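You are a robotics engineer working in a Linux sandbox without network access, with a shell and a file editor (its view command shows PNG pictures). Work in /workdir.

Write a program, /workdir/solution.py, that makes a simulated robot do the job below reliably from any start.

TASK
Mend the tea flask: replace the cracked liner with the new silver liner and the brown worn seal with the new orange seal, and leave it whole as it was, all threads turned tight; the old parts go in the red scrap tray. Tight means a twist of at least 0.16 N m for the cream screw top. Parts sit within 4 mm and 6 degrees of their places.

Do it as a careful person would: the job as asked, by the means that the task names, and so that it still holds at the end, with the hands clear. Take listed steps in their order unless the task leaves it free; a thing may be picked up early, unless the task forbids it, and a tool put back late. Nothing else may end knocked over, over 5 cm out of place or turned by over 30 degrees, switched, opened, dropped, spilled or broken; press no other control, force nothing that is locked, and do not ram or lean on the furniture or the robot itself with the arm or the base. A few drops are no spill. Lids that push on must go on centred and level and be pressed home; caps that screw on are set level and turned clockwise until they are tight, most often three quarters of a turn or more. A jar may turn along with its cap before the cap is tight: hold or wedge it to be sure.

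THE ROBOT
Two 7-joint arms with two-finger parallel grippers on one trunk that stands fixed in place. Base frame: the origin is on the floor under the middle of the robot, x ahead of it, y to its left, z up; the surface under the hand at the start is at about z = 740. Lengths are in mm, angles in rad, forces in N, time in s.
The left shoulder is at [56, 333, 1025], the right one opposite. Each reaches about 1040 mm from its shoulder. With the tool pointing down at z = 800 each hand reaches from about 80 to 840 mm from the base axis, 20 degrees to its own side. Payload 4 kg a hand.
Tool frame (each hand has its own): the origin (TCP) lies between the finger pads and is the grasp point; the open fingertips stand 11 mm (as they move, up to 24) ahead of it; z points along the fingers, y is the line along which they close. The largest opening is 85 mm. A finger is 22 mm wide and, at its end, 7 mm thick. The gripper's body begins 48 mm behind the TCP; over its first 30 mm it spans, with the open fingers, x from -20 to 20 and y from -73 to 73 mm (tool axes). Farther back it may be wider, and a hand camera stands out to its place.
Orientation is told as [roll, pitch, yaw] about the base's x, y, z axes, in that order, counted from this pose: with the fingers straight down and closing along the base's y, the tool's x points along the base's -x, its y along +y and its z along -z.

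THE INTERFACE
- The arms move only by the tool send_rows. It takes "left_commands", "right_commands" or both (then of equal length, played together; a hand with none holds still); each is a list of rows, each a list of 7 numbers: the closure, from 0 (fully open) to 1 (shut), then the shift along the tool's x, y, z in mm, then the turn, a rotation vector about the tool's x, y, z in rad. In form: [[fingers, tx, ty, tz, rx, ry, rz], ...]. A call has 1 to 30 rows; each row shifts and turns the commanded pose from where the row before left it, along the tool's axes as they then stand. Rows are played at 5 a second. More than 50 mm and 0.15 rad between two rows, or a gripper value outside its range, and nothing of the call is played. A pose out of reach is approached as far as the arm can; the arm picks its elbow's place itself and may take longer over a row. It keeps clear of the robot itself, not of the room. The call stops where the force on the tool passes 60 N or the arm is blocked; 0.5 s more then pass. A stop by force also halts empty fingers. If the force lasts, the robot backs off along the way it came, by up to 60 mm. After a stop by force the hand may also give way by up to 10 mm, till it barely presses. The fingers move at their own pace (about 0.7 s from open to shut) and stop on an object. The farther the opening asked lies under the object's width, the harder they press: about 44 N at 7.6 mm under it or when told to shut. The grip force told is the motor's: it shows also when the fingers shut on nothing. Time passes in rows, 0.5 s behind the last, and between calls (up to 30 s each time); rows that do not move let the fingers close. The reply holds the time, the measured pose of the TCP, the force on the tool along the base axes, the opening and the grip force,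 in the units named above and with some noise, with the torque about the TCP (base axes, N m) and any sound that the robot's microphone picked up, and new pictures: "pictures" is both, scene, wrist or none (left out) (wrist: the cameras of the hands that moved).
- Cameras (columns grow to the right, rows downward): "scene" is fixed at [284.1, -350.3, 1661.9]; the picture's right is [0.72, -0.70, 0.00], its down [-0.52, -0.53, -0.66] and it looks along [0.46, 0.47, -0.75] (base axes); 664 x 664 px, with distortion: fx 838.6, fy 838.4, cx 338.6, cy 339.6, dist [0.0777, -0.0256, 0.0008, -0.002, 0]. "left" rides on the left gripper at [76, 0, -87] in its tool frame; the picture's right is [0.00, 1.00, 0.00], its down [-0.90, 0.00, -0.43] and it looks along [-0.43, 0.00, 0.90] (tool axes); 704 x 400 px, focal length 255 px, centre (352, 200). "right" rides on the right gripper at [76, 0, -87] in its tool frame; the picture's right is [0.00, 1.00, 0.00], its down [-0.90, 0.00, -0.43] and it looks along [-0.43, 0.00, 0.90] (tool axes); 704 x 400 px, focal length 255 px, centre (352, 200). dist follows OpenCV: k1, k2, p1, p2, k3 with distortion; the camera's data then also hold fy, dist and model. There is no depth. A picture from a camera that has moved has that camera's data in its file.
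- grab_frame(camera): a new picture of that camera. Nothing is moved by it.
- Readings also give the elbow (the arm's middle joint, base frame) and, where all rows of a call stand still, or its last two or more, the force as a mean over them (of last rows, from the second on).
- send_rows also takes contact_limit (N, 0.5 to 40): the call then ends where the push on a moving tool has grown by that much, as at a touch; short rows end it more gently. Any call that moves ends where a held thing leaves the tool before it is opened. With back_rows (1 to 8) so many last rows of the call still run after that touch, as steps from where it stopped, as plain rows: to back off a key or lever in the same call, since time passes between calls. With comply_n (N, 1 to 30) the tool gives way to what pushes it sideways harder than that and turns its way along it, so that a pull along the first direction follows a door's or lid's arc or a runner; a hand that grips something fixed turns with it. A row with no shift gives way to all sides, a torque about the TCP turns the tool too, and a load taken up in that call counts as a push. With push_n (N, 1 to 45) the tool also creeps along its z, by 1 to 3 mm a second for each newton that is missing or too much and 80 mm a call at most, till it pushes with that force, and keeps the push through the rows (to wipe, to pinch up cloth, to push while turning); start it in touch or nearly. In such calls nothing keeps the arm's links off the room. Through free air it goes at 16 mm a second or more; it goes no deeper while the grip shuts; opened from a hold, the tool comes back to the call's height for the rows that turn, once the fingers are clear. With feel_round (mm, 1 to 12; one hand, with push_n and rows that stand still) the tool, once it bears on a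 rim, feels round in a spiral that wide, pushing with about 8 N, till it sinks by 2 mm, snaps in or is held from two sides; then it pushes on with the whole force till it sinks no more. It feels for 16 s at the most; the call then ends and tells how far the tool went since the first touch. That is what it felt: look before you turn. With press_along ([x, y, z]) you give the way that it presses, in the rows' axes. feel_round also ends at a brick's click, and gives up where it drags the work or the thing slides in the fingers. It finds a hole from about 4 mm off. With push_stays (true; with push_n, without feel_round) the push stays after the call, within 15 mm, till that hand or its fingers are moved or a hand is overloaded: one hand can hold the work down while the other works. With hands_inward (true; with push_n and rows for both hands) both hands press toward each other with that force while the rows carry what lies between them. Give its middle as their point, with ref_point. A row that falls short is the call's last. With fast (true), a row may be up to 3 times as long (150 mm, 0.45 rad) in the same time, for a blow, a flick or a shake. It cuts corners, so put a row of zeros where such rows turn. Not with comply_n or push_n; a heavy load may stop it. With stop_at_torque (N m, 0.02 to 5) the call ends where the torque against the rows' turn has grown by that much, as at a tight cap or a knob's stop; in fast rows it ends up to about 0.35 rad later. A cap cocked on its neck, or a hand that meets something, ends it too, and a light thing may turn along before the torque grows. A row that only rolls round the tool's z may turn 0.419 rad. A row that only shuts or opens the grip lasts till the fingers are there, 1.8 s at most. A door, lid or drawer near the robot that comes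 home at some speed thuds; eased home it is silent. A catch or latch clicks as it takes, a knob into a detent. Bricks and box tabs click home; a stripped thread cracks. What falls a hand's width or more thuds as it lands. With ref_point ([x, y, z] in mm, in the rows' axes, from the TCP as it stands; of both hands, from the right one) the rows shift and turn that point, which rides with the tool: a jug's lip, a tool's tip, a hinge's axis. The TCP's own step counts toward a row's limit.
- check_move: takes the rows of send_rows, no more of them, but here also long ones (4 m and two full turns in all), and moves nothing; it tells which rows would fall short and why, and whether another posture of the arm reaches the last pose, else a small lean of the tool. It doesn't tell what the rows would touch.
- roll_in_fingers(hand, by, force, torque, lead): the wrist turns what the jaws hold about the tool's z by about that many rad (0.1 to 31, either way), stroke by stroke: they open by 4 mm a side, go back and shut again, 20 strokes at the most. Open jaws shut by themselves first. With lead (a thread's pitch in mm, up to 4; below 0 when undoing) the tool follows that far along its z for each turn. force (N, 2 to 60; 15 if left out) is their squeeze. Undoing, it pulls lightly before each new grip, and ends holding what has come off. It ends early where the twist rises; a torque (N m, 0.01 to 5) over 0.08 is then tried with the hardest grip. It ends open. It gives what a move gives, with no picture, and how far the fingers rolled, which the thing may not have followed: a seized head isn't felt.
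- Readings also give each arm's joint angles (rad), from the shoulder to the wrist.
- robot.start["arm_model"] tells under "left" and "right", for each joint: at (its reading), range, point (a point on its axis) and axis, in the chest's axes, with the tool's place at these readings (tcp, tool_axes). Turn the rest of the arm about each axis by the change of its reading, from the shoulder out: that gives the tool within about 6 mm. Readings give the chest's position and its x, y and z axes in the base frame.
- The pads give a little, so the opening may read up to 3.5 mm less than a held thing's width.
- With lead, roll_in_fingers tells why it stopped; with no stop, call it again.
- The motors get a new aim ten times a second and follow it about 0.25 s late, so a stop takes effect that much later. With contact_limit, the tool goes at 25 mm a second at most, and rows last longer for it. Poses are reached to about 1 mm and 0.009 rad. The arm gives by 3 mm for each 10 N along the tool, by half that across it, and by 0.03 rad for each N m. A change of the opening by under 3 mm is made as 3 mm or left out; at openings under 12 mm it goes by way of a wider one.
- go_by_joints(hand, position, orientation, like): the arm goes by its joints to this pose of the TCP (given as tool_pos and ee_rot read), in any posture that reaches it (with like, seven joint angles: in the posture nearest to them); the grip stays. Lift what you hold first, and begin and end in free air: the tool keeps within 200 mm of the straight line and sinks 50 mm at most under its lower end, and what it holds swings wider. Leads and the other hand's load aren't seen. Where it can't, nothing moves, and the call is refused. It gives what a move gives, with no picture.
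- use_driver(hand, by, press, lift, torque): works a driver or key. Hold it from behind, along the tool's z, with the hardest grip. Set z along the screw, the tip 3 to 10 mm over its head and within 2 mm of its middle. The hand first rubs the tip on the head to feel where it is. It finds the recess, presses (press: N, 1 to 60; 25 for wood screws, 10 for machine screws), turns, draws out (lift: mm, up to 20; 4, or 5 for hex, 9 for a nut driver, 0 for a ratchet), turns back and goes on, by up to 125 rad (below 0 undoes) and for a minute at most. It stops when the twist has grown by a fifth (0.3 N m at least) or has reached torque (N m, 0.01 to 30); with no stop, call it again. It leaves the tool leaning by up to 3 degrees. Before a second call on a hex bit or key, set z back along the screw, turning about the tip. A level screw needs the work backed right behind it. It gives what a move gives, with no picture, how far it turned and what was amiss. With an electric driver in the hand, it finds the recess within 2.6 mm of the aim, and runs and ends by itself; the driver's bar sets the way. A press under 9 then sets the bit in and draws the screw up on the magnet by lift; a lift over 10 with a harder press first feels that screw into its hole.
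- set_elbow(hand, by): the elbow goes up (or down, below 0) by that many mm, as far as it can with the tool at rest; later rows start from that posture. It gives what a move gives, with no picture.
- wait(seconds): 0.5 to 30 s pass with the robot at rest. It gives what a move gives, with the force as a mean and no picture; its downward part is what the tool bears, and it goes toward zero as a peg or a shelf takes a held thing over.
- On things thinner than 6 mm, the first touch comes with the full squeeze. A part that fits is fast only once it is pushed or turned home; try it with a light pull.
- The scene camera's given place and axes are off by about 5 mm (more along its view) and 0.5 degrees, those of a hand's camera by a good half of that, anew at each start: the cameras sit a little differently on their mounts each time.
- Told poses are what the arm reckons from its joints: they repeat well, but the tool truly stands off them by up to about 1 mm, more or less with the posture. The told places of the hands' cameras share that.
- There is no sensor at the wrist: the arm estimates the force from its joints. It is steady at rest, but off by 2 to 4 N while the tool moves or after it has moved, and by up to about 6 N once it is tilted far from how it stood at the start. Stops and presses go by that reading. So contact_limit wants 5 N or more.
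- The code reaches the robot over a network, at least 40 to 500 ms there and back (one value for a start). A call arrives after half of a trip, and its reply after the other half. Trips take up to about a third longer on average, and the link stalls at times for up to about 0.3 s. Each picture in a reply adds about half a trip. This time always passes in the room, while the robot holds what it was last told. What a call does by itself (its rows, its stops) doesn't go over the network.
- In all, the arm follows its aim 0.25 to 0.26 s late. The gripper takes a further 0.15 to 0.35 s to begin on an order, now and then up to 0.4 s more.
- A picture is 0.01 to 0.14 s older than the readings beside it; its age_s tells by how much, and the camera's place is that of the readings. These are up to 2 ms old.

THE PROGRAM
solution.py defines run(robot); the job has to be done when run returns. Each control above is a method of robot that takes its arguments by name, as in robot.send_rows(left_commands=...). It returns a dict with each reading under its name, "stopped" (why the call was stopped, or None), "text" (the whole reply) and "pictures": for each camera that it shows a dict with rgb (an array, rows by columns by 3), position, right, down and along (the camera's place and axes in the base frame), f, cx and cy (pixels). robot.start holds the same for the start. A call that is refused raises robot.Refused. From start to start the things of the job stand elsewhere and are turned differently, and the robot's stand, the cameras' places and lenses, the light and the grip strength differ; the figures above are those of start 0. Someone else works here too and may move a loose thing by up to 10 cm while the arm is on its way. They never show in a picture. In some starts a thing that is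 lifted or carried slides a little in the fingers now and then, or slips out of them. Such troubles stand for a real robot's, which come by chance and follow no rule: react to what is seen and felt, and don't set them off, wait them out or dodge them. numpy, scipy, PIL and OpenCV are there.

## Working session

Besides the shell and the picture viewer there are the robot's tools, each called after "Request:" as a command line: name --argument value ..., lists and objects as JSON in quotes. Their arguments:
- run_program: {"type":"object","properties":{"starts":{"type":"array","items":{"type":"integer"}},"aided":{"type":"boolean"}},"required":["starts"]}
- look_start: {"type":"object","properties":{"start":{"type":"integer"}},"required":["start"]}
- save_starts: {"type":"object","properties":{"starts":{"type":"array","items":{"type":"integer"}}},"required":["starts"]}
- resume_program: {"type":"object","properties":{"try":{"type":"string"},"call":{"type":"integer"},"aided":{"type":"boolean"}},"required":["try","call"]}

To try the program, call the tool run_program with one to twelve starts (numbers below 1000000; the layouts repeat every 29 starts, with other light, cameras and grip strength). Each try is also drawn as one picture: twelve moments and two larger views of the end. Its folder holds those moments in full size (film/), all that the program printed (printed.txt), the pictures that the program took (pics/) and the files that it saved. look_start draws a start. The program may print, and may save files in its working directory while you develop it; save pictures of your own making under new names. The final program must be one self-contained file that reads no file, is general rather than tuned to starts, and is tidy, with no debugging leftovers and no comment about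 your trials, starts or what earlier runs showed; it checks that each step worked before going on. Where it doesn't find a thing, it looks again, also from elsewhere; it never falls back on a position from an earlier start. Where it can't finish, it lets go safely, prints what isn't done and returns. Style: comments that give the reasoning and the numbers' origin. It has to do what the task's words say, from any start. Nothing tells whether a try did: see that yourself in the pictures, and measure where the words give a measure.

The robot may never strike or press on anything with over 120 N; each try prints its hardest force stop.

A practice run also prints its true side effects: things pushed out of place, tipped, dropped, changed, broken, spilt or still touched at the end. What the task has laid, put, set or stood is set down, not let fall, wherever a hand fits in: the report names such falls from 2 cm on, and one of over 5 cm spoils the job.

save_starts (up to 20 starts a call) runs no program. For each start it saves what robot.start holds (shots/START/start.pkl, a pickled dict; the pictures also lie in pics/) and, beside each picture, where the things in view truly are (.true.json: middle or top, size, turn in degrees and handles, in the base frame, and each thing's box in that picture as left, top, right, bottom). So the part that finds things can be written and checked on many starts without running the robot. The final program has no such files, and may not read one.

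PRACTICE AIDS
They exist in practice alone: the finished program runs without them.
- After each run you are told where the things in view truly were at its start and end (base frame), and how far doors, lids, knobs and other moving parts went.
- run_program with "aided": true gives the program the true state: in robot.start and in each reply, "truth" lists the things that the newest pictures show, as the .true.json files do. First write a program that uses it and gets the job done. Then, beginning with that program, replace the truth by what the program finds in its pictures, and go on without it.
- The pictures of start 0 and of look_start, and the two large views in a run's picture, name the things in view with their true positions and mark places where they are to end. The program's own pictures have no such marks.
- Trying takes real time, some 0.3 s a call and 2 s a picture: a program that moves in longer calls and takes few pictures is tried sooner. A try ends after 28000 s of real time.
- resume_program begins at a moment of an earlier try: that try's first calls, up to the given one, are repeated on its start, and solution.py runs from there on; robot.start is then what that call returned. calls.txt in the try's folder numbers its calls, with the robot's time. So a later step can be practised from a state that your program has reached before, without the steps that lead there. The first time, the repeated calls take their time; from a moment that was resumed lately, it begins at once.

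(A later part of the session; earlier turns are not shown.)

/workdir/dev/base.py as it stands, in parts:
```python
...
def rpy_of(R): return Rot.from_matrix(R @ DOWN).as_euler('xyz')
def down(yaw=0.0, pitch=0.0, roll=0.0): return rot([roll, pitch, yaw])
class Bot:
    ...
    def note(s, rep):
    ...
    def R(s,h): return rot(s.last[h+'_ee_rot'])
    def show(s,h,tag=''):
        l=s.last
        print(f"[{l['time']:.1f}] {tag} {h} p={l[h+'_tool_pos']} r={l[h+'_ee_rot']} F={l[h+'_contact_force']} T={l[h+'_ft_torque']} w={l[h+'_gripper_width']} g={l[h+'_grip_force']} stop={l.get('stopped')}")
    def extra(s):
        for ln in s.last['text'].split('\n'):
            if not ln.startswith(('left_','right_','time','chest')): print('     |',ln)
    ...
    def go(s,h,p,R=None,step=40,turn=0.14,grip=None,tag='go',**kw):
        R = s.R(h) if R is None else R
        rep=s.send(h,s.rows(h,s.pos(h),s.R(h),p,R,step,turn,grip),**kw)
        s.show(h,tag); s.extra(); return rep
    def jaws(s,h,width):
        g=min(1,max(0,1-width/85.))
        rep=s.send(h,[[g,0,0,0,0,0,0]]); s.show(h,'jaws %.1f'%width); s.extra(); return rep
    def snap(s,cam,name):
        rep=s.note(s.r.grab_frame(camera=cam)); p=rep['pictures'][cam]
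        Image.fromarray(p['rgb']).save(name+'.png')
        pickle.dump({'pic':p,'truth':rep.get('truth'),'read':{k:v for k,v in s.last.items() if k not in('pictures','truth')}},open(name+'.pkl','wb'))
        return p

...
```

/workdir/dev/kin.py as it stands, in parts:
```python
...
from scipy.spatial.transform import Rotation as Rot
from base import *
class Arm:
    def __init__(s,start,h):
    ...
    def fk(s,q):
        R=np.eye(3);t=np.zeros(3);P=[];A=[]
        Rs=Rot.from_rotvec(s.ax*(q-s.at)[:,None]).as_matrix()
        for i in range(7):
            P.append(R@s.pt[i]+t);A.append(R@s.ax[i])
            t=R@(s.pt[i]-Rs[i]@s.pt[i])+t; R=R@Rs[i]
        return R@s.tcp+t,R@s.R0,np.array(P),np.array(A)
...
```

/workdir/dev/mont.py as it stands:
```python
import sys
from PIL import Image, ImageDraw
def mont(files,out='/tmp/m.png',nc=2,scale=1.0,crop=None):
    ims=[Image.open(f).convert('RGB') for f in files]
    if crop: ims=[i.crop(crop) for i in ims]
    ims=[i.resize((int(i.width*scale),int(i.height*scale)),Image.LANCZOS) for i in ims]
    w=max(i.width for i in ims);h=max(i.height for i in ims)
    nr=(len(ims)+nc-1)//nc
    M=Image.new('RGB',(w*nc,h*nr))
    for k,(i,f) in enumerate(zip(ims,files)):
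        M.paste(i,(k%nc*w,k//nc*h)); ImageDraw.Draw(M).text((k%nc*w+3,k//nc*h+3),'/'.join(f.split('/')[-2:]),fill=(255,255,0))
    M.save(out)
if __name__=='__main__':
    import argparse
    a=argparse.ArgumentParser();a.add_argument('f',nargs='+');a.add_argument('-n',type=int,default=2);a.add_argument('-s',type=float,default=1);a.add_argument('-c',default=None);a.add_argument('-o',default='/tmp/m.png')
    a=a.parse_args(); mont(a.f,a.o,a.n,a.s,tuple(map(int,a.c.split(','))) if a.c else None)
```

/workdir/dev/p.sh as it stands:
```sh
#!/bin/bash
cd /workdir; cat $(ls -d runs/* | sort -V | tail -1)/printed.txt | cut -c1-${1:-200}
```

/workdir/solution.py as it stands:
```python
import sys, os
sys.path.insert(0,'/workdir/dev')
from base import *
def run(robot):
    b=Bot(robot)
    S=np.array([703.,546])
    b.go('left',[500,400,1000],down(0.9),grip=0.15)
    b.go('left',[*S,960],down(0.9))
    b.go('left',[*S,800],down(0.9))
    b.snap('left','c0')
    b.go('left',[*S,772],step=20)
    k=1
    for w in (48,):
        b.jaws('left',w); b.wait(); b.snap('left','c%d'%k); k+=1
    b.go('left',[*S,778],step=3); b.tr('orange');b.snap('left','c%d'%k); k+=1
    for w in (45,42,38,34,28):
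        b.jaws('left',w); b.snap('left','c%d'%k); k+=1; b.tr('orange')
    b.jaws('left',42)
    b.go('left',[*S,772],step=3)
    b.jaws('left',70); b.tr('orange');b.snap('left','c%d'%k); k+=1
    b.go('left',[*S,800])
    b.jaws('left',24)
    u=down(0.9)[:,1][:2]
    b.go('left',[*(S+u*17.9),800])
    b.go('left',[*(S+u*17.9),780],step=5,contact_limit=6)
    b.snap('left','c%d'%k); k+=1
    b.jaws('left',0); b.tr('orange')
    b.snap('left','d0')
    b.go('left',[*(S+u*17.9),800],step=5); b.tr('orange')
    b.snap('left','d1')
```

Request:
resume_program --try "013_start0" --call 82 --aided true

```text
start 0: the program ran to its end; ended at 175 s after 35 calls; force stops 0; side effects: fl jacket is still touched; picture: runs/016_start0/film.png
truly, at the start (base frame, mm): teal tea flask middle [668.0, 236.0, 811.0], turned -89.0 degrees; new silver liner middle [636.0, 442.0, 829.0], turned 170.0 degrees; new orange seal middle [703.0, 546.0, 756.0], turned -133.0 degrees; teal flask cup middle [668.0, 260.0, 947.0], turned -89.0 degrees; cream screw top middle [668.0, 260.0, 903.0], turned -89.0 degrees; scrap top [699.0, -73.0, 753.0], turned -92.0 degrees
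truly, at the end (base frame, mm): teal tea flask middle [420.0, 56.0, 802.0], turned -90.0 degrees; new silver liner middle [636.0, 442.0, 829.0], turned 170.0 degrees; black collar middle [420.0, 80.0, 879.0], turned -90.0 degrees; new orange seal middle [703.0, 546.0, 756.0], turned -133.0 degrees; cream screw top middle [400.0, 301.0, 782.0], turned 20.0 degrees; black stopper middle [400.0, 301.0, 822.0], turned 20.0 degrees; cracked liner middle [420.0, 80.0, 826.0], turned -90.0 degrees; brown worn seal middle [420.0, 80.0, 903.0], turned -90.0 degrees; scrap top [699.0, -73.0, 753.0], turned -92.0 degrees; flask leaflet middle [960.0, 501.0, 873.0], turned -92.0 degrees; red scrap tray middle [699.0, -73.0, 764.0], turned -92.0 degrees; grey painted board middle [712.0, 231.0, 744.0], turned -92.0 degrees
, 763.0]
[159.9] jaws 28.0 left p=[642.7, 503.2, 905.2] r=[-0.003, -0.012, 0.866] F=[-0.2, -0.6, 1.8] T=[-0.09, -0.14, 0.17] w=27.9 g=0.1 stop=None
       T new orange seal [703.0, 546.0, 756.0] [51.0, 51.0, 14.0] yaw -133.0 tilt 0 [749.0, 763.0]
[161.6] jaws 42.0 left p=[642.7, 503.2, 905.2] r=[-0.003, -0.012, 0.866] F=[-0.3, -0.5, 1.8] T=[-0.09, -0.13, 0.18] w=42.0 g=0.0 stop=None
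[164.8] go left p=[651.6, 506.1, 883.8] r=[-0.003, -0.01, 0.848] F=[-0.8, -0.4, 1.0] T=[-0.23, -0.13, 0.13] w=42.0 g=0.0 stop=None
     | left hand out of reach, approached as far as the arm can: row 4 (row 4: joint 7 at its end (1 is at the shoulder); short by 4.0 mm and 0.0 rad)
[166.1] jaws 70.0 left p=[651.6, 506.2, 883.8] r=[0.005, -0.012, 0.848] F=[-1.0, 0.0, 0.7] T=[-0.3, -0.17, 0.12] w=69.9 g=0.1 stop=None
       T new orange seal [703.0, 546.0, 756.0] [51.0, 51.0, 14.0] yaw -133.0 tilt 0 [749.0, 763.0]
[167.3] go left p=[654.0, 506.9, 878.7] r=[0.005, -0.012, 0.84] F=[-0.9, -0.8, 1.1] T=[-0.14, -0.24, 0.15] w=69.9 g=0.1 stop=None
     | left hand out of reach, approached as far as the arm can: row 1 (row 1: joint 7 at its end (1 is at the shoulder); short by 30.0 mm and 0.0 rad)
[169.0] jaws 24.0 left p=[654.0, 506.8, 878.9] r=[0.005, -0.012, 0.84] F=[-0.9, -0.9, 1.1] T=[-0.14, -0.26, 0.16] w=23.7 g=0.1 stop=None
[169.8] go left p=[657.4, 511.8, 869.3] r=[0.005, -0.012, 0.831] F=[-1.9, -1.3, 1.0] T=[-0.11, -0.39, 0.05] w=23.7 g=0.1 stop=None
     | left hand out of reach, approached as far as the arm can: row 1 (row 1: joint 7 at its end (1 is at the shoulder); short by 23.0 mm and 0.0 rad)
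[171.6] go left p=[663.1, 517.5, 852.6] r=[0.007, -0.011, 0.82] F=[-0.1, -0.2, 1.6] T=[-0.31, -0.12, 0.03] w=23.7 g=0.1 stop=None
     | left hand out of reach, approached as far as the arm can: row 5 (row 5: joint 7 at its end (1 is at the shoulder); short by 6.0 mm and 0.017 rad)
[173.2] jaws 0.0 left p=[663.0, 517.5, 852.6] r=[0.007, -0.011, 0.82] F=[-0.1, -0.2, 1.7] T=[-0.31, -0.12, 0.03] w=0.0 g=35.4 stop=None
       T new orange seal [703.0, 546.0, 756.0] [51.0, 51.0, 14.0] yaw -133.0 tilt 0 [749.0, 763.0]
[174.8] go left p=[667.1, 521.7, 845.0] r=[0.007, -0.01, 0.813] F=[-1.0, -2.5, 1.7] T=[0.0, -0.29, 0.1] w=0.0 g=35.4 stop=None
     | left hand out of reach, approached as far as the arm can: row 3 (row 3: joint 7 at its end (1 is at the shoulder); short by 5.0 mm and 0.0 rad)
       T new orange seal [703.0, 546.0, 756.0] [51.0, 51.0, 14.0] yaw -133.0 tilt 0 [749.0, 763.0]
```

```bash
cd /workdir; dev/p.sh | head -22; cd $(ls -d runs/* | tail -1);  python3 ../../dev/mont.py c?.png d?.png -s 1.6 -n 4 -c 220,130,490,380
```

```text
[140.9] go left p=[499.9, 400.3, 1001.1] r=[0.002, -0.007, 0.901] F=[0.1, -0.9, 0.9] T=[-0.13, -0.07, -0.01] w=72.8 g=0.0 stop=None
[142.7] go left p=[614.4, 484.5, 978.4] r=[0.004, -0.005, 0.902] F=[0.5, -1.0, 0.4] T=[-0.17, -0.15, 0.16] w=72.8 g=0.2 stop=None
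     | left hand out of reach, approached as far as the arm can: row 5 (row 5: joint 6, 7 at its end (1 is at the shoulder); short by 37.0 mm and 0.0 rad)
[143.6] go left p=[622.9, 491.8, 959.0] r=[-0.005, -0.005, 0.893] F=[-0.3, -2.1, 0.0] T=[0.05, -0.29, -0.11] w=72.8 g=0.0 stop=None
     | left hand out of reach, approached as far as the arm can: row 1 (row 1: joint 6, 7 at its end (1 is at the shoulder); short by 12.0 mm and 0.0 rad)
[145.0] go left p=[631.8, 499.0, 932.4] r=[-0.007, -0.014, 0.883] F=[-1.1, -1.9, 1.5] T=[-0.12, -0.26, -0.1] w=72.8 g=0.0 stop=None
     | left hand out of reach, approached as far as the arm can: row 2 (row 2: joint 6, 7 at its end (1 is at the shoulder); short by 10.0 mm and 0.0 rad)
[146.2] jaws 48.0 left p=[631.9, 498.8, 932.4] r=[-0.007, -0.016, 0.883] F=[-1.1, -1.8, 1.5] T=[-0.12, -0.27, -0.09] w=48.0 g=0.0 stop=None
[147.5] wait left p=[631.8, 498.8, 932.4] r=[-0.007, -0.016, 0.883] F=[-1.1, -1.9, 1.5] T=[-0.12, -0.26, -0.08] w=48.0 g=0.1 stop=None
[147.5] wait right p=[419.2, -3.8, 826.1] r=[-0.01, 1.224, -1.581] F=[-2.0, -2.8, -3.8] T=[0.68, -0.47, -0.21] w=13.7 g=43.5 stop=None
[151.6] go left p=[642.8, 503.1, 905.1] r=[-0.003, -0.012, 0.866] F=[-0.2, -0.5, 1.7] T=[-0.11, -0.13, 0.18] w=48.0 g=0.1 stop=None
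     | left hand out of reach, approached as far as the arm can: row 6 (row 6: joint 7 at its end (1 is at the shoulder); short by 4.0 mm and 0.017 rad)
       T new orange seal [703.0, 546.0, 756.0] [51.0, 51.0, 14.0] yaw -133.0 tilt 0 [749.0, 763.0]
[153.3] jaws 45.0 left p=[642.7, 503.2, 905.2] r=[-0.003, -0.012, 0.866] F=[-0.3, -0.5, 1.8] T=[-0.08, -0.15, 0.18] w=44.9 g=0.2 stop=None
       T new orange seal [703.0, 546.0, 756.0] [51.0, 51.0, 14.0] yaw -133.0 tilt 0 [749.0, 763.0]
[155.1] jaws 42.0 left p=[642.7, 503.2, 905.2] r=[-0.003, -0.012, 0.866] F=[-0.2, -0.6, 1.8] T=[-0.09, -0.13, 0.18] w=42.0 g=0.0 stop=None
       T new orange seal [703.0, 546.0, 756.0] [51.0, 51.0, 14.0] yaw -133.0 tilt 0 [749.0, 763.0]
[156.8] jaws 38.0 left p=[642.7, 503.2, 905.2] r=[-0.003, -0.012, 0.866] F=[-0.2, -0.5, 1.9] T=[-0.1, -0.13, 0.17] w=38.0 g=0.0 stop=None
       T new orange seal [703.0, 546.0, 756.0] [51.0, 51.0, 14.0] yaw -133.0 tilt 0 [749.0, 763.0]
[158.5] jaws 34.0 left p=[642.7, 503.2, 905.2] r=[-0.003, -0.012, 0.866] F=[-0.2, -0.5, 1.7] T=[-0.09, -0.13, 0.18] w=34.1 g=0.0 stop=None
       T new orange seal [703.0, 546.0, 756.0] [51.0, 51.0, 14.0] yaw -133.0 tilt 0 [749.0, 763.0]
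[159.9] jaws 28.0 left p=[642.7, 503.2, 905.2] r=[-0.003, -0.012, 0.866] F=[-0.2, -0.6, 1.8] T=[-0.09, -0.14, 0.17] w=27.9 g=0.1 stop=None
```

View /tmp/m.png

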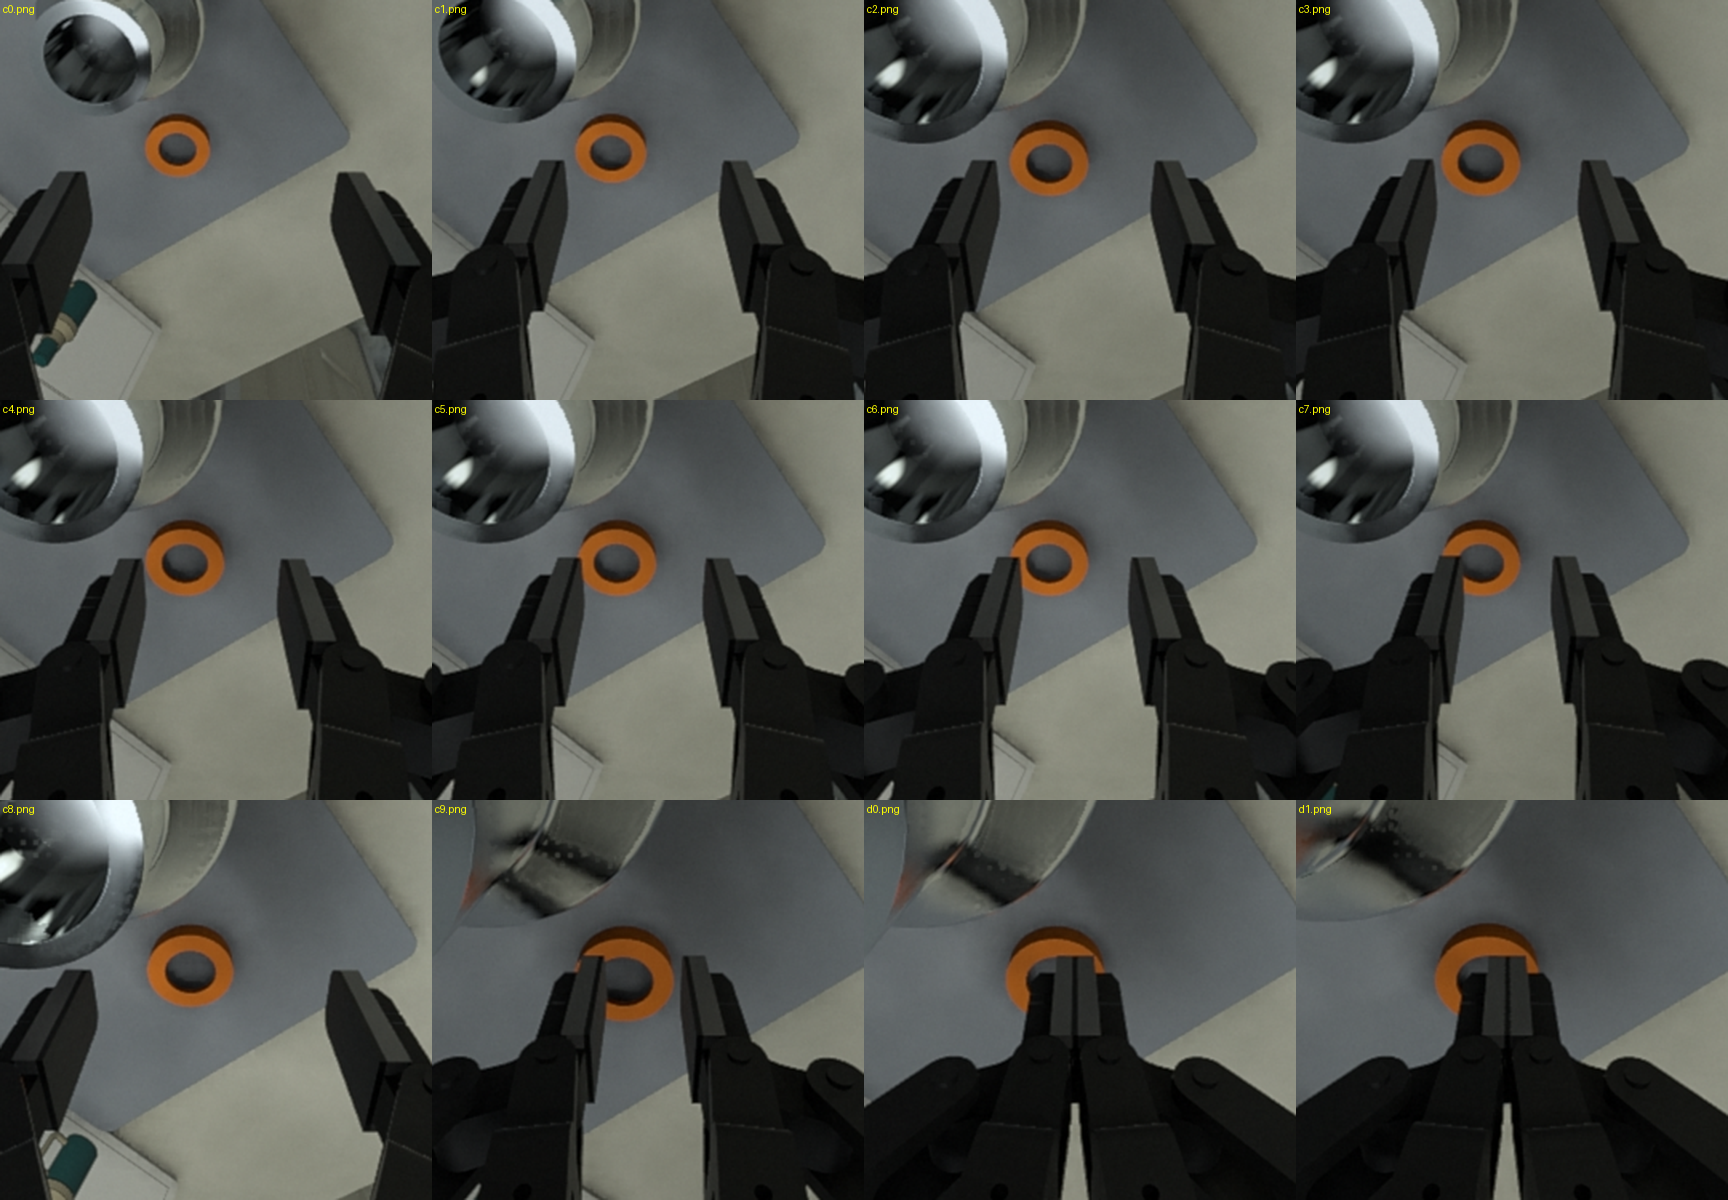

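```bash
cd /workdir; python3 -c "
import pickle,glob
for f in ['runs/004_start0/a_top.pkl','runs/004_start0/a_seal.pkl','runs/006_start0/placed.pkl','runs/006_start0/held.pkl','runs/008_start0/stop_top.pkl','runs/011_start0/c0.pkl','runs/011_start0/c1.pkl','runs/012_start0/c1.pkl','runs/013_start0/d1.pkl','runs/016_start0/c0.pkl']:
    r=pickle.load(open(f,'rb'))['read']; print(f,r['left_tool_pos'],r['left_ee_rot'],r['left_joint angles'],r['left_elbow'],'R',r['right_joint angles'],r['right_elbow'])
for i in range(29):
    r=pickle.load(open(f'shots/{i}/start.pkl','rb')); print(i,r['left_joint angles'],r['left_ee_rot'],r['right_joint angles'],r['right_ee_rot'])
"
```

```text
runs/004_start0/a_top.pkl [668.1, 260.3, 1101.0] [0.0, -0.002, 0.0] [-0.019, 0.923, -0.897, 0.353, 0.747, 1.974, 2.862] [392.2, 343.9, 1283.0] R [0.485, 0.065, 0.105, 1.618, -0.007, 1.459, 2.761] [87.0, -322.1, 1445.3]
runs/004_start0/a_seal.pkl [682.4, 514.4, 985.3] [0.0, 0.0, 0.0] [-0.532, 1.208, -1.667, 0.574, 1.445, 1.923, 3.06] [391.0, 539.2, 1180.1] R [0.485, 0.065, 0.103, 1.62, -0.007, 1.459, 2.761] [87.0, -322.1, 1445.3]
runs/006_start0/placed.pkl [419.9, 80.8, 1029.8] [-0.002, -0.002, 0.586] [-0.016, 0.49, -0.974, 1.494, 0.41, 1.372, 1.571] [252.9, 341.0, 1398.0] R [0.442, 0.026, 0.206, 1.658, -0.009, 1.459, 2.409] [73.2, -330.1, 1445.0]
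runs/006_start0/held.pkl [420.0, 80.7, 1029.5] [0.0, -0.002, 0.586] [-0.014, 0.49, -0.974, 1.494, 0.41, 1.374, 1.571] [254.0, 340.9, 1398.1] R [-0.515, 1.326, -0.89, 2.091, -1.342, 0.361, 3.054] [410.9, -537.2, 1131.1]
runs/008_start0/stop_top.pkl [420.7, 80.9, 1009.6] [0.0, 0.0, 0.003] [-0.075, 0.572, -1.114, 1.536, 0.522, 1.361, 2.053] [281.9, 356.0, 1381.9] R [-0.517, 1.328, -0.892, 2.093, -1.346, 0.358, 3.06] [409.9, -538.1, 1130.0]
runs/011_start0/c0.pkl [419.6, 80.1, 920.6] [0.002, -0.003, -0.801] [-0.108, 0.782, -1.239, 1.707, 0.785, 1.239, 2.62] [349.1, 370.9, 1327.8] R [-0.517, 1.328, -0.892, 2.093, -1.346, 0.358, 3.06] [410.1, -537.8, 1129.9]
runs/011_start0/c1.pkl [420.3, 80.4, 925.0] [0.002, -0.003, -0.485] [0.935, 0.449, 0.473, 1.738, -0.234, 1.009, -3.033] [175.0, 185.0, 1402.9] R [-0.517, 1.33, -0.894, 2.093, -1.349, 0.356, 3.061] [410.1, -538.0, 1130.2]
runs/012_start0/c1.pkl [419.9, 80.9, 936.8] [-0.002, -0.002, -0.485] [1.011, 0.447, 0.585, 1.723, -0.281, 1.056, -2.986] [164.1, 177.2, 1403.0] R [-0.517, 1.33, -0.892, 2.093, -1.347, 0.358, 3.06] [410.0, -538.1, 1130.0]
runs/013_start0/d1.pkl [419.0, 80.7, 1000.1] [-0.002, 0.002, 0.0] [1.435, 0.918, 1.763, 1.614, -0.906, 1.698, -2.855] [119.1, -3.0, 1275.2] R [-0.517, 1.33, -0.892, 2.093, -1.347, 0.358, 3.06] [410.0, -538.1, 1130.0]
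runs/016_start0/c0.pkl [622.9, 491.8, 959.0] [-0.005, -0.005, 0.893] [0.208, 1.311, 1.99, 1.11, -1.513, 2.051, -3.063] [462.1, 259.9, 1127.8] R [-0.518, 1.33, -0.892, 2.093, -1.347, 0.358, 3.06] [410.1, -537.8, 1129.9]
0 [-0.897, 0.349, -1.276, 1.438, 0.335, 1.597, 2.789] [0.002, -0.002, 0.0] [0.768, 0.297, 0.01, 1.346, -0.003, 1.499, 2.384] [0.0, 0.0, 0.0]
1 [0.117, 0.314, -0.525, 1.234, 0.155, 1.635, 2.531] [0.0, 0.0, 0.001] [0.548, 0.054, -0.003, 1.358, 0.0, 1.73, 2.59] [0.0, 0.0, 0.0]
2 [1.304, -0.229, 0.958, 1.508, 0.188, 1.763, 2.819] [-0.002, 0.0, 0.0] [0.803, 0.339, 0.01, 1.288, -0.005, 1.515, 2.347] [0.0, 0.0, -0.002]
3 [-0.457, 0.084, 0.414, 1.388, -0.033, 1.679, -2.276] [0.0, 0.0, 0.0] [0.276, 0.052, -0.293, 1.429, 0.016, 1.66, 2.576] [0.0, -0.002, 0.0]
4 [0.424, 0.162, -0.264, 1.244, 0.044, 1.742, 2.464] [0.0, 0.0, 0.002] [0.562, 0.091, -0.01, 1.243, 0.002, 1.808, 2.569] [0.0, 0.0, 0.0]
5 [0.028, 0.045, 0.187, 1.489, -0.007, 1.611, -2.983] [0.0, 0.002, -0.002] [0.583, 0.476, -0.126, 0.916, 0.059, 1.752, 2.457] [0.0, 0.0, 0.0]
6 [-0.878, 0.332, -1.511, 1.538, 0.333, 1.581, 2.515] [0.0, -0.002, 0.002] [0.679, 0.192, 0.01, 1.25, -0.002, 1.702, 2.473] [0.0, 0.0, 0.0]
7 [0.047, 0.014, -0.141, 1.463, 0.002, 1.663, 2.953] [-0.002, -0.002, 0.0] [0.665, 0.188, 0.0, 1.236, 0.0, 1.717, 2.477] [0.0, 0.0, 0.0]
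8 [-0.74, 0.288, -1.349, 1.445, 0.279, 1.628, 2.557] [-0.002, 0.0, 0.002] [0.763, 0.264, 0.042, 1.271, -0.01, 1.607, 2.417] [0.0, 0.0, -0.002]
9 [-0.25, 0.127, 0.433, 1.499, -0.054, 1.529, -2.461] [-0.002, 0.0, 0.0] [0.82, 0.661, 0.028, 0.754, -0.017, 1.724, 2.342] [0.0, 0.0, 0.0]
10 [1.319, -0.094, 0.77, 1.358, 0.068, 1.85, 2.609] [0.0, -0.002, 0.0] [0.675, 0.213, -0.012, 1.192, 0.002, 1.737, 2.456] [0.0, 0.002, 0.0]
11 [-0.616, 0.234, -1.18, 1.299, 0.22, 1.747, 2.628] [0.0, -0.002, 0.0] [0.199, 0.363, -0.504, 1.218, 0.173, 1.604, 2.471] [-0.002, 0.002, -0.002]
12 [1.077, -0.073, 0.871, 1.56, 0.056, 1.63, 2.936] [0.0, 0.0, 0.0] [0.644, 0.155, 0.003, 1.333, 0.0, 1.653, 2.499] [0.0, 0.0, 0.0]
13 [-0.49, -0.042, -0.141, 1.487, -0.005, 1.698, -2.789] [0.0, 0.002, -0.003] [0.829, 0.44, 0.009, 0.709, -0.005, 1.991, 2.321] [0.002, 0.0, 0.003]
14 [-0.717, 0.442, -1.557, 1.443, 0.443, 1.679, 2.354] [0.0, 0.0, 0.002] [0.428, 0.052, -0.133, 1.4, 0.007, 1.688, 2.581] [0.0, 0.0, 0.0]
15 [1.881, -0.449, 1.438, 1.564, 0.445, 1.635, 2.714] [0.0, 0.0, 0.0] [0.81, 0.311, 0.054, 1.222, -0.016, 1.609, 2.381] [0.0, 0.0, 0.0]
16 [-0.567, 0.141, -0.965, 1.316, 0.117, 1.74, 2.77] [-0.002, -0.002, 0.0] [-0.065, 0.305, -0.698, 1.41, 0.195, 1.494, 2.517] [0.002, 0.0, 0.001]
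17 [-0.403, 0.108, -0.738, 1.468, 0.073, 1.593, 2.81] [0.0, 0.0, 0.002] [0.67, 0.222, -0.037, 1.319, 0.007, 1.599, 2.433] [0.001, -0.002, -0.002]
18 [1.943, -0.34, 1.606, 1.489, 0.34, 1.635, 2.831] [0.0, -0.002, 0.0] [0.773, 0.304, 0.009, 1.335, -0.003, 1.503, 2.377] [0.0, 0.0, 0.0]
19 [-0.408, 0.211, -0.92, 1.408, 0.166, 1.602, 2.646] [-0.002, 0.0, 0.002] [0.675, 0.215, -0.014, 1.189, 0.003, 1.738, 2.454] [0.0, 0.0, 0.0]
20 [1.902, -0.503, 1.365, 1.524, 0.497, 1.707, 2.651] [0.0, -0.003, 0.002] [0.675, 0.215, -0.014, 1.196, 0.003, 1.735, 2.452] [-0.002, 0.002, 0.0]
21 [0.583, 0.124, -0.038, 1.372, 0.005, 1.648, 2.52] [0.0, 0.0, 0.0] [-0.365, 0.253, -0.948, 1.388, 0.204, 1.6, 2.581] [0.002, -0.002, 0.0]
22 [0.543, 0.361, 1.093, 1.321, -0.321, 1.642, -2.646] [0.0, -0.002, 0.002] [0.709, 0.237, 0.005, 1.183, -0.002, 1.719, 2.435] [0.002, 0.0, -0.003]
23 [-1.028, 0.333, -1.703, 1.312, 0.346, 1.859, 2.56] [0.002, 0.0, 0.001] [0.661, 0.176, 0.0, 1.363, 0.0, 1.602, 2.478] [0.0, 0.0, 0.0]
24 [-1.388, -0.248, -0.963, 1.449, -0.209, 1.827, -2.761] [0.002, -0.003, 0.002] [0.766, 0.367, -0.016, 0.827, 0.005, 1.948, 2.363] [0.0, 0.002, 0.002]
25 [0.143, 0.209, 0.478, 1.382, -0.096, 1.573, -2.815] [0.0, 0.0, 0.0] [0.745, 0.265, 0.012, 1.389, -0.005, 1.487, 2.41] [0.002, 0.0, 0.002]
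26 [-0.017, 0.021, 0.183, 1.435, -0.003, 1.688, -2.941] [0.0, 0.002, -0.002] [0.84, 0.365, 0.03, 1.246, -0.01, 1.529, 2.332] [0.0, 0.0, 0.0]
27 [0.557, 0.124, 0.689, 1.522, -0.079, 1.524, -3.011] [0.0, 0.0, 0.0] [0.656, 0.515, -0.051, 0.855, 0.026, 1.77, 2.447] [0.0, 0.0, 0.002]
28 [-0.457, 0.183, -0.922, 1.428, 0.145, 1.602, 2.691] [0.0, 0.0, -0.002] [0.082, 0.346, -0.599, 1.342, 0.192, 1.511, 2.477] [0.002, 0.0, 0.0]
```

```bash
cd /workdir; cat >> dev/kin.py <<'EOF'
def natural(a,h,p,R,swivel=0.0):
    "planar elbow-up posture (joint 3 = swivel) reaching p,R"
    w=np.asarray(p)-R[:,2]*309.5
    sh=a.pt[0]
    az=math.atan2(w[1]-sh[1],w[0]-sh[0]); sg=-1 if h=='left' else 1
    best=None
    for q7 in (0,2,-2):
      for q5 in (0,1,-1):
        q=np.array([sg*az,0.6,swivel,1.3,q5,1.2,q7],float); ok=False
        for _ in range(60):
            p0,R0,P,A=a.fk(q)
            e=np.r_[(p-p0)/300,Rot.from_matrix(R@R0.T).as_rotvec()]
            if np.linalg.norm(e)<1e-3: ok=True;break
            J=np.vstack([np.cross(A,p0-P).T/300,A.T]); J[:,2]=0
            dq=J.T@np.linalg.solve(J@J.T+1e-3*np.eye(6),e)
            q=np.clip(q+dq*min(1,.4/np.abs(dq).max()),a.rng[:,0],a.rng[:,1])
        if ok:
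            m=np.min(np.minimum(q-a.rng[:,0],a.rng[:,1]-q))-0.1*abs(q[4])
            if best is None or m>best[0]: best=(m,q)
    return None if best is None else best[1]
ST=pickle.load(open('/workdir/shots/0/start.pkl','rb'))
ARMS={h:Arm(ST,h) for h in('left','right')}
def _posture(s,h,p,R,swivel=0.0):
    p=np.array(p,float)
    q=natural(ARMS[h],h,p,R,swivel); print('like',q)
    s.note(s.r.go_by_joints(hand=h,position=[float(v) for v in p],orientation=[float(v) for v in rpy_of(R)],like=[float(v) for v in q]))
    if not hasattr(s,'aim'): s.aim={}
    s.aim[h]=(p,R); s.show(h,'posture'); print('   q',s.last[h+'_joint angles']); s.extra()
Bot.posture=_posture
EOF
python3 - <<'EOF'
s=open('/workdir/solution.py').read()
s=s.replace("from base import *","from base import *\nfrom kin import *")
s=s.replace("b.go('left',[500,400,1000],down(0.9),grip=0.15)","b.posture('left',[500,400,1000],down(2.4)); b.jaws('left',70)").replace("down(0.9)","down(2.4)")
open('/workdir/solution.py','w').write(s)
EOF
```

```text
(no output)
```

Request:
resume_program --try "013_start0" --call 82 --aided true

```text
start 0: the program ran to its end; ended at 184 s after 34 calls; force stops 0; side effects: fl seal is still touched; fl jacket is still touched; picture: runs/017_start0/film.png
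truly, at the start (base frame, mm): teal tea flask middle [668.0, 236.0, 811.0], turned -89.0 degrees; new silver liner middle [636.0, 442.0, 829.0], turned 170.0 degrees; new orange seal middle [703.0, 546.0, 756.0], turned -133.0 degrees; teal flask cup middle [668.0, 260.0, 947.0], turned -89.0 degrees; cream screw top middle [668.0, 260.0, 903.0], turned -89.0 degrees; scrap top [699.0, -73.0, 753.0], turned -92.0 degrees
truly, at the end (base frame, mm): teal tea flask middle [420.0, 56.0, 803.0], turned -90.0 degrees; new silver liner middle [636.0, 442.0, 829.0], turned 170.0 degrees; black collar middle [420.0, 80.0, 879.0], turned -90.0 degrees; new orange seal middle [703.0, 546.0, 776.0], turned -132.0 degrees; cream screw top middle [400.0, 301.0, 782.0], turned 20.0 degrees; black stopper middle [400.0, 301.0, 822.0], turned 20.0 degrees; cracked liner middle [420.0, 80.0, 826.0], turned -90.0 degrees; brown worn seal middle [420.0, 80.0, 903.0], turned -90.0 degrees; scrap top [699.0, -73.0, 753.0], turned -92.0 degrees; flask leaflet middle [960.0, 501.0, 873.0], turned -92.0 degrees; red scrap tray middle [699.0, -73.0, 764.0], turned -92.0 degrees; grey painted board middle [712.0, 231.0, 744.0], turned -92.0 degrees
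 new orange seal [703.0, 546.0, 756.0] [51.0, 51.0, 14.0] yaw -133.0 tilt 0 [749.0, 763.0]
[164.2] jaws 42.0 left p=[702.9, 546.1, 778.6] r=[0.0, -0.002, 2.403] F=[-0.2, -2.0, -0.6] T=[-0.17, -0.27, 0.07] w=42.0 g=2.1 stop=None
       T new orange seal [703.0, 546.0, 756.0] [51.0, 51.0, 14.0] yaw -133.0 tilt 0 [749.0, 763.0]
[165.9] jaws 38.0 left p=[703.1, 546.2, 778.5] r=[0.0, 0.0, 2.403] F=[-0.1, -1.4, -0.5] T=[-0.23, -0.23, 0.08] w=37.6 g=2.6 stop=None
       T new orange seal [703.0, 546.0, 756.0] [51.0, 51.0, 14.0] yaw -133.0 tilt 0 [749.0, 763.0]
[167.6] jaws 34.0 left p=[703.2, 546.1, 778.8] r=[0.0, 0.0, 2.403] F=[0.2, -0.9, 0.4] T=[-0.27, -0.23, 0.08] w=34.5 g=3.8 stop=None
       T new orange seal [703.0, 546.0, 756.0] [51.0, 51.0, 14.0] yaw -133.0 tilt 0 [749.0, 763.0]
[169.7] jaws 28.0 left p=[703.4, 546.4, 779.1] r=[-0.002, 0.0, 2.402] F=[-1.5, -1.4, 3.1] T=[-0.21, -0.4, 0.09] w=28.3 g=11.0 stop=None
       T new orange seal [703.0, 546.0, 756.0] [51.0, 51.0, 14.0] yaw -133.0 tilt 0 [749.0, 763.0]
[171.6] jaws 42.0 left p=[703.7, 546.1, 778.1] r=[0.002, -0.002, 2.402] F=[-0.4, -1.2, 0.5] T=[-0.27, -0.2, 0.07] w=42.0 g=0.8 stop=None
[172.8] go left p=[703.0, 546.4, 773.2] r=[0.0, -0.002, 2.403] F=[0.6, 0.0, 2.5] T=[-0.29, -0.16, 0.1] w=42.4 g=1.4 stop=None
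[174.1] jaws 70.0 left p=[702.7, 546.3, 772.0] r=[0.0, -0.002, 2.403] F=[-0.4, -0.8, 0.3] T=[-0.21, -0.23, 0.07] w=70.5 g=0.1 stop=None
       T new orange seal [703.0, 545.0, 756.0] [51.0, 51.0, 14.0] yaw -134.0 tilt 0 [749.0, 763.0]
[175.5] go left p=[703.3, 546.0, 800.0] r=[0.0, -0.002, 2.403] F=[0.0, -2.3, 1.0] T=[0.12, -0.24, -0.14] w=70.5 g=0.0 stop=None
[176.9] jaws 24.0 left p=[703.4, 546.0, 800.3] r=[0.0, -0.002, 2.403] F=[0.1, -2.1, 0.4] T=[0.09, -0.23, -0.14] w=23.7 g=0.1 stop=None
[178.0] go left p=[690.4, 532.5, 799.8] r=[0.0, -0.002, 2.402] F=[-0.1, -1.9, 1.7] T=[-0.12, -0.2, 0.1] w=23.7 g=0.0 stop=None
[179.6] go left p=[690.9, 532.7, 779.7] r=[0.0, -0.002, 2.403] F=[-0.8, -3.0, 0.8] T=[0.06, -0.29, 0.17] w=23.7 g=0.0 stop=None
[181.4] jaws 0.0 left p=[691.0, 532.8, 780.0] r=[0.0, 0.0, 2.402] F=[-1.1, -2.8, 0.5] T=[0.05, -0.3, 0.16] w=14.0 g=43.2 stop=None
       T new orange seal [703.0, 546.0, 756.0] [51.0, 51.0, 14.0] yaw -132.0 tilt 1 [749.0, 764.0]
[183.5] go left p=[691.0, 532.7, 800.1] r=[0.0, -0.002, 2.402] F=[-0.9, -2.3, -0.5] T=[0.0, -0.33, 0.22] w=14.0 g=43.6 stop=None
       T new orange seal [703.0, 546.0, 776.0] [51.0, 51.0, 14.0] yaw -132.0 tilt 1 [769.0, 784.0]
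```

```bash
cd /workdir; dev/p.sh | head -22; cd $(ls -d runs/* | tail -1);  python3 ../../dev/mont.py c?.png d?.png -s 1.6 -n 4 -c 220,130,490,380
```

```text
like [-0.16  0.37  0.    1.56 -0.    1.22  0.9 ]
[149.9] posture left p=[500.1, 399.9, 999.9] r=[0.0, 0.0, 2.403] F=[0.4, -0.8, 0.6] T=[-0.15, -0.14, 0.31] w=84.8 g=0.0 stop=None
   q [-0.157, 0.367, 0.005, 1.557, -0.002, 1.22, 0.902]
[151.3] jaws 70.0 left p=[500.1, 399.9, 999.9] r=[0.0, 0.0, 2.403] F=[0.4, -0.8, 0.7] T=[-0.13, -0.16, 0.3] w=69.9 g=0.0 stop=None
[153.7] go left p=[703.3, 546.3, 959.4] r=[0.002, -0.002, 2.403] F=[-1.6, -0.8, 0.3] T=[-0.16, -0.34, 0.08] w=69.9 g=0.1 stop=None
[155.4] go left p=[702.9, 546.0, 800.1] r=[0.0, -0.002, 2.403] F=[-0.5, -1.9, 0.8] T=[-0.05, -0.02, 0.09] w=69.9 g=0.0 stop=None
[157.0] go left p=[703.2, 546.3, 771.5] r=[0.002, -0.002, 2.403] F=[-1.5, -1.7, 1.0] T=[-0.22, -0.3, 0.13] w=69.9 g=0.1 stop=None
[158.2] jaws 48.0 left p=[702.9, 546.3, 772.4] r=[0.002, -0.002, 2.403] F=[-1.2, -1.6, 1.3] T=[-0.19, -0.37, 0.13] w=48.4 g=0.8 stop=None
[159.5] wait left p=[702.8, 546.2, 772.0] r=[0.002, -0.002, 2.403] F=[-1.5, -1.8, 1.3] T=[-0.18, -0.35, 0.13] w=48.4 g=1.6 stop=None
[159.5] wait right p=[419.2, -3.7, 826.1] r=[-0.012, 1.224, -1.581] F=[-1.9, -2.8, -4.2] T=[0.77, -0.45, -0.26] w=13.7 g=43.4 stop=None
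[161.1] go left p=[703.0, 546.1, 778.4] r=[0.0, -0.002, 2.403] F=[0.3, -2.0, -0.2] T=[-0.14, -0.23, 0.08] w=48.4 g=1.6 stop=None
       T new orange seal [703.0, 546.0, 758.0] [51.0, 51.0, 14.0] yaw -133.0 tilt 0 [751.0, 765.0]
[162.8] jaws 45.0 left p=[703.0, 546.1, 778.7] r=[0.0, -0.002, 2.403] F=[0.5, -2.1, 0.5] T=[-0.12, -0.23, 0.09] w=44.9 g=0.6 stop=None
       T new orange seal [703.0, 546.0, 756.0] [51.0, 51.0, 14.0] yaw -133.0 tilt 0 [749.0, 763.0]
[164.2] jaws 42.0 left p=[702.9, 546.1, 778.6] r=[0.0, -0.002, 2.403] F=[-0.2, -2.0, -0.6] T=[-0.17, -0.27, 0.07] w=42.0 g=2.1 stop=None
       T new orange seal [703.0, 546.0, 756.0] [51.0, 51.0, 14.0] yaw -133.0 tilt 0 [749.0, 763.0]
[165.9] jaws 38.0 left p=[703.1, 546.2, 778.5] r=[0.0, 0.0, 2.403] F=[-0.1, -1.4, -0.5] T=[-0.23, -0.23, 0.08] w=37.6 g=2.6 stop=None
       T new orange seal [703.0, 546.0, 756.0] [51.0, 51.0, 14.0] yaw -133.0 tilt 0 [749.0, 763.0]
[167.6] jaws 34.0 left p=[703.2, 546.1, 778.8] r=[0.0, 0.0, 2.403] F=[0.2, -0.9, 0.4] T=[-0.27, -0.23, 0.08] w=34.5 g=3.8 stop=None
       T new orange seal [703.0, 546.0, 756.0] [51.0, 51.0, 14.0] yaw -133.0 tilt 0 [749.0, 763.0]
[169.7] jaws 28.0 left p=[703.4, 546.4, 779.1] r=[-0.002, 0.0, 2.402] F=[-1.5, -1.4, 3.1] T=[-0.21, -0.4, 0.09] w=28.3 g=11.0 stop=None
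       T new orange seal [703.0, 546.0, 756.0] [51.0, 51.0, 14.0] yaw -133.0 tilt 0 [749.0, 763.0]
```

View /tmp/m.png

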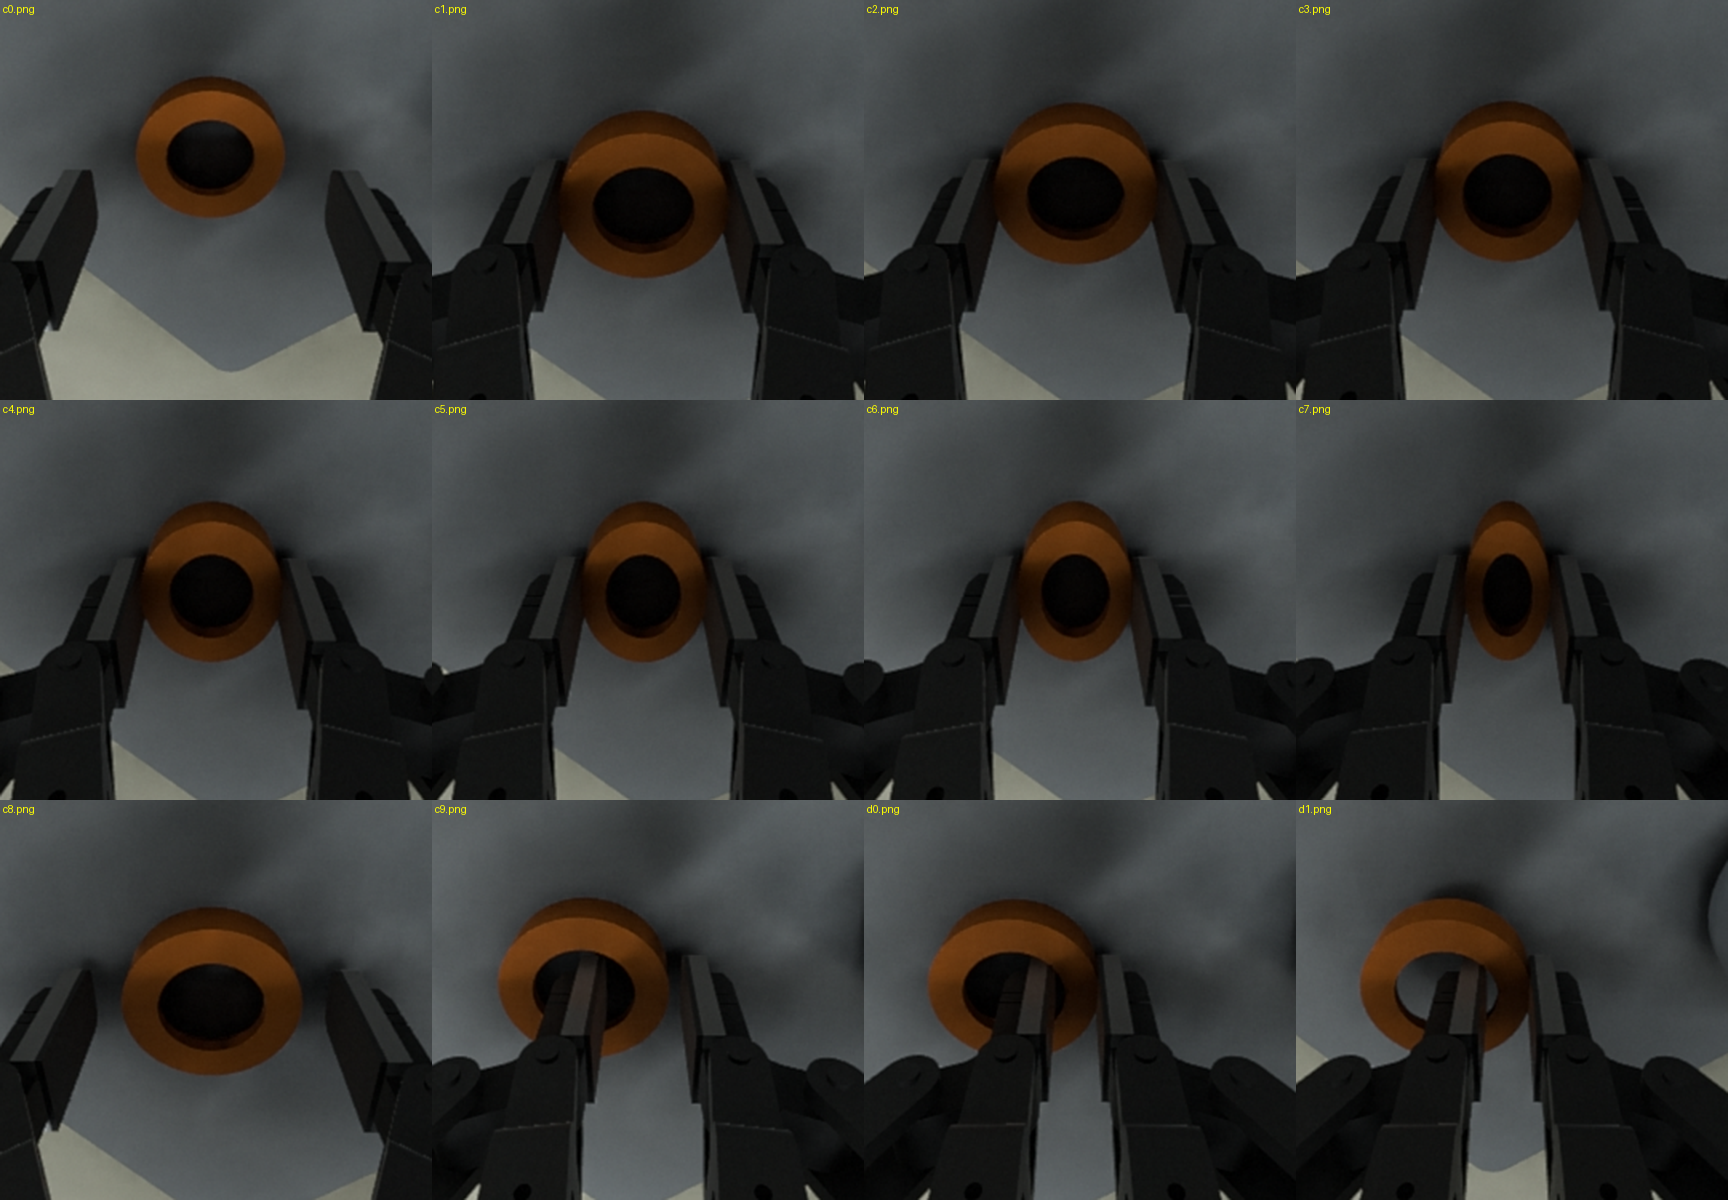

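```bash
cd /workdir; cat > solution.py <<'EOF'
import sys, os
sys.path.insert(0,'/workdir/dev')
from base import *
from kin import *
def run(robot):
    b=Bot(robot)
    W=np.array([419.8,80.3]); Y=1.5
    R=down(Y)
    b.posture('left',[*W,1000],R); b.jaws('left',24)
    u=R[:,1][:2]
    b.go('left',[*(W+u*18.3),945])
    b.go('left',[*(W+u*18.3),910+24-7],step=5,contact_limit=6)
    b.snap('left','c0')
    b.jaws('left',0); b.tr('brown','cracked')
    for i in range(3):
        b.raw('left',[[0,0,-5,0,0,0],[0]*6,[0]*6],'pull'); b.tr('brown','cracked')
    b.snap('left','c1')
    b.go('left',[*(W+u*18.3),960])
    T=np.array([640,-45.])
    b.go('left',[*T,960])
    b.go('left',[*T,800])
    b.go('left',[*T,775],step=5,contact_limit=6)
    b.jaws('left',22); b.tr('brown')
    b.go('left',[*T,960])
    b.go('left',[*W,960],grip=0.1)
    b.snap('left','c2')
    b.snap('right','c3')
    b.go('left',[*W,740+141+22],step=20)
    b.jaws('left',0); b.tr('collar','cracked')
    for i in range(3):
        b.raw('left',[[0,0,-5,0,0,0],[0]*6,[0]*6],'pull'); b.tr('collar','cracked')
    b.go('left',[*W,980])
    b.snap('right','c4')
    b.snap('left','c5')
    P=np.array([410,540.])
    b.go('left',[*P,980],down(2.2))
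    b.go('left',[*P,790])
    b.go('left',[*P,770],step=5,contact_limit=6)
    b.jaws('left',70); b.tr('collar')
    b.go('left',[*P,840])
    b.snap('left','c6')
    b.go('left',[*P,980])
    b.go('left',[*W,980],R)
    b.snap('left','c7')
    b.go('left',[*W,740+6+132+22],step=20)
    b.jaws('left',0); b.tr('cracked')
    b.go('left',[*W,1035],step=20); b.tr('cracked')
    b.wait()
    b.snap('right','c8')
    T=np.array([660,-20.])
    T=np.array([650,-60.])
    b.snap('left','c9')
EOF
```

```text
(no output)
```

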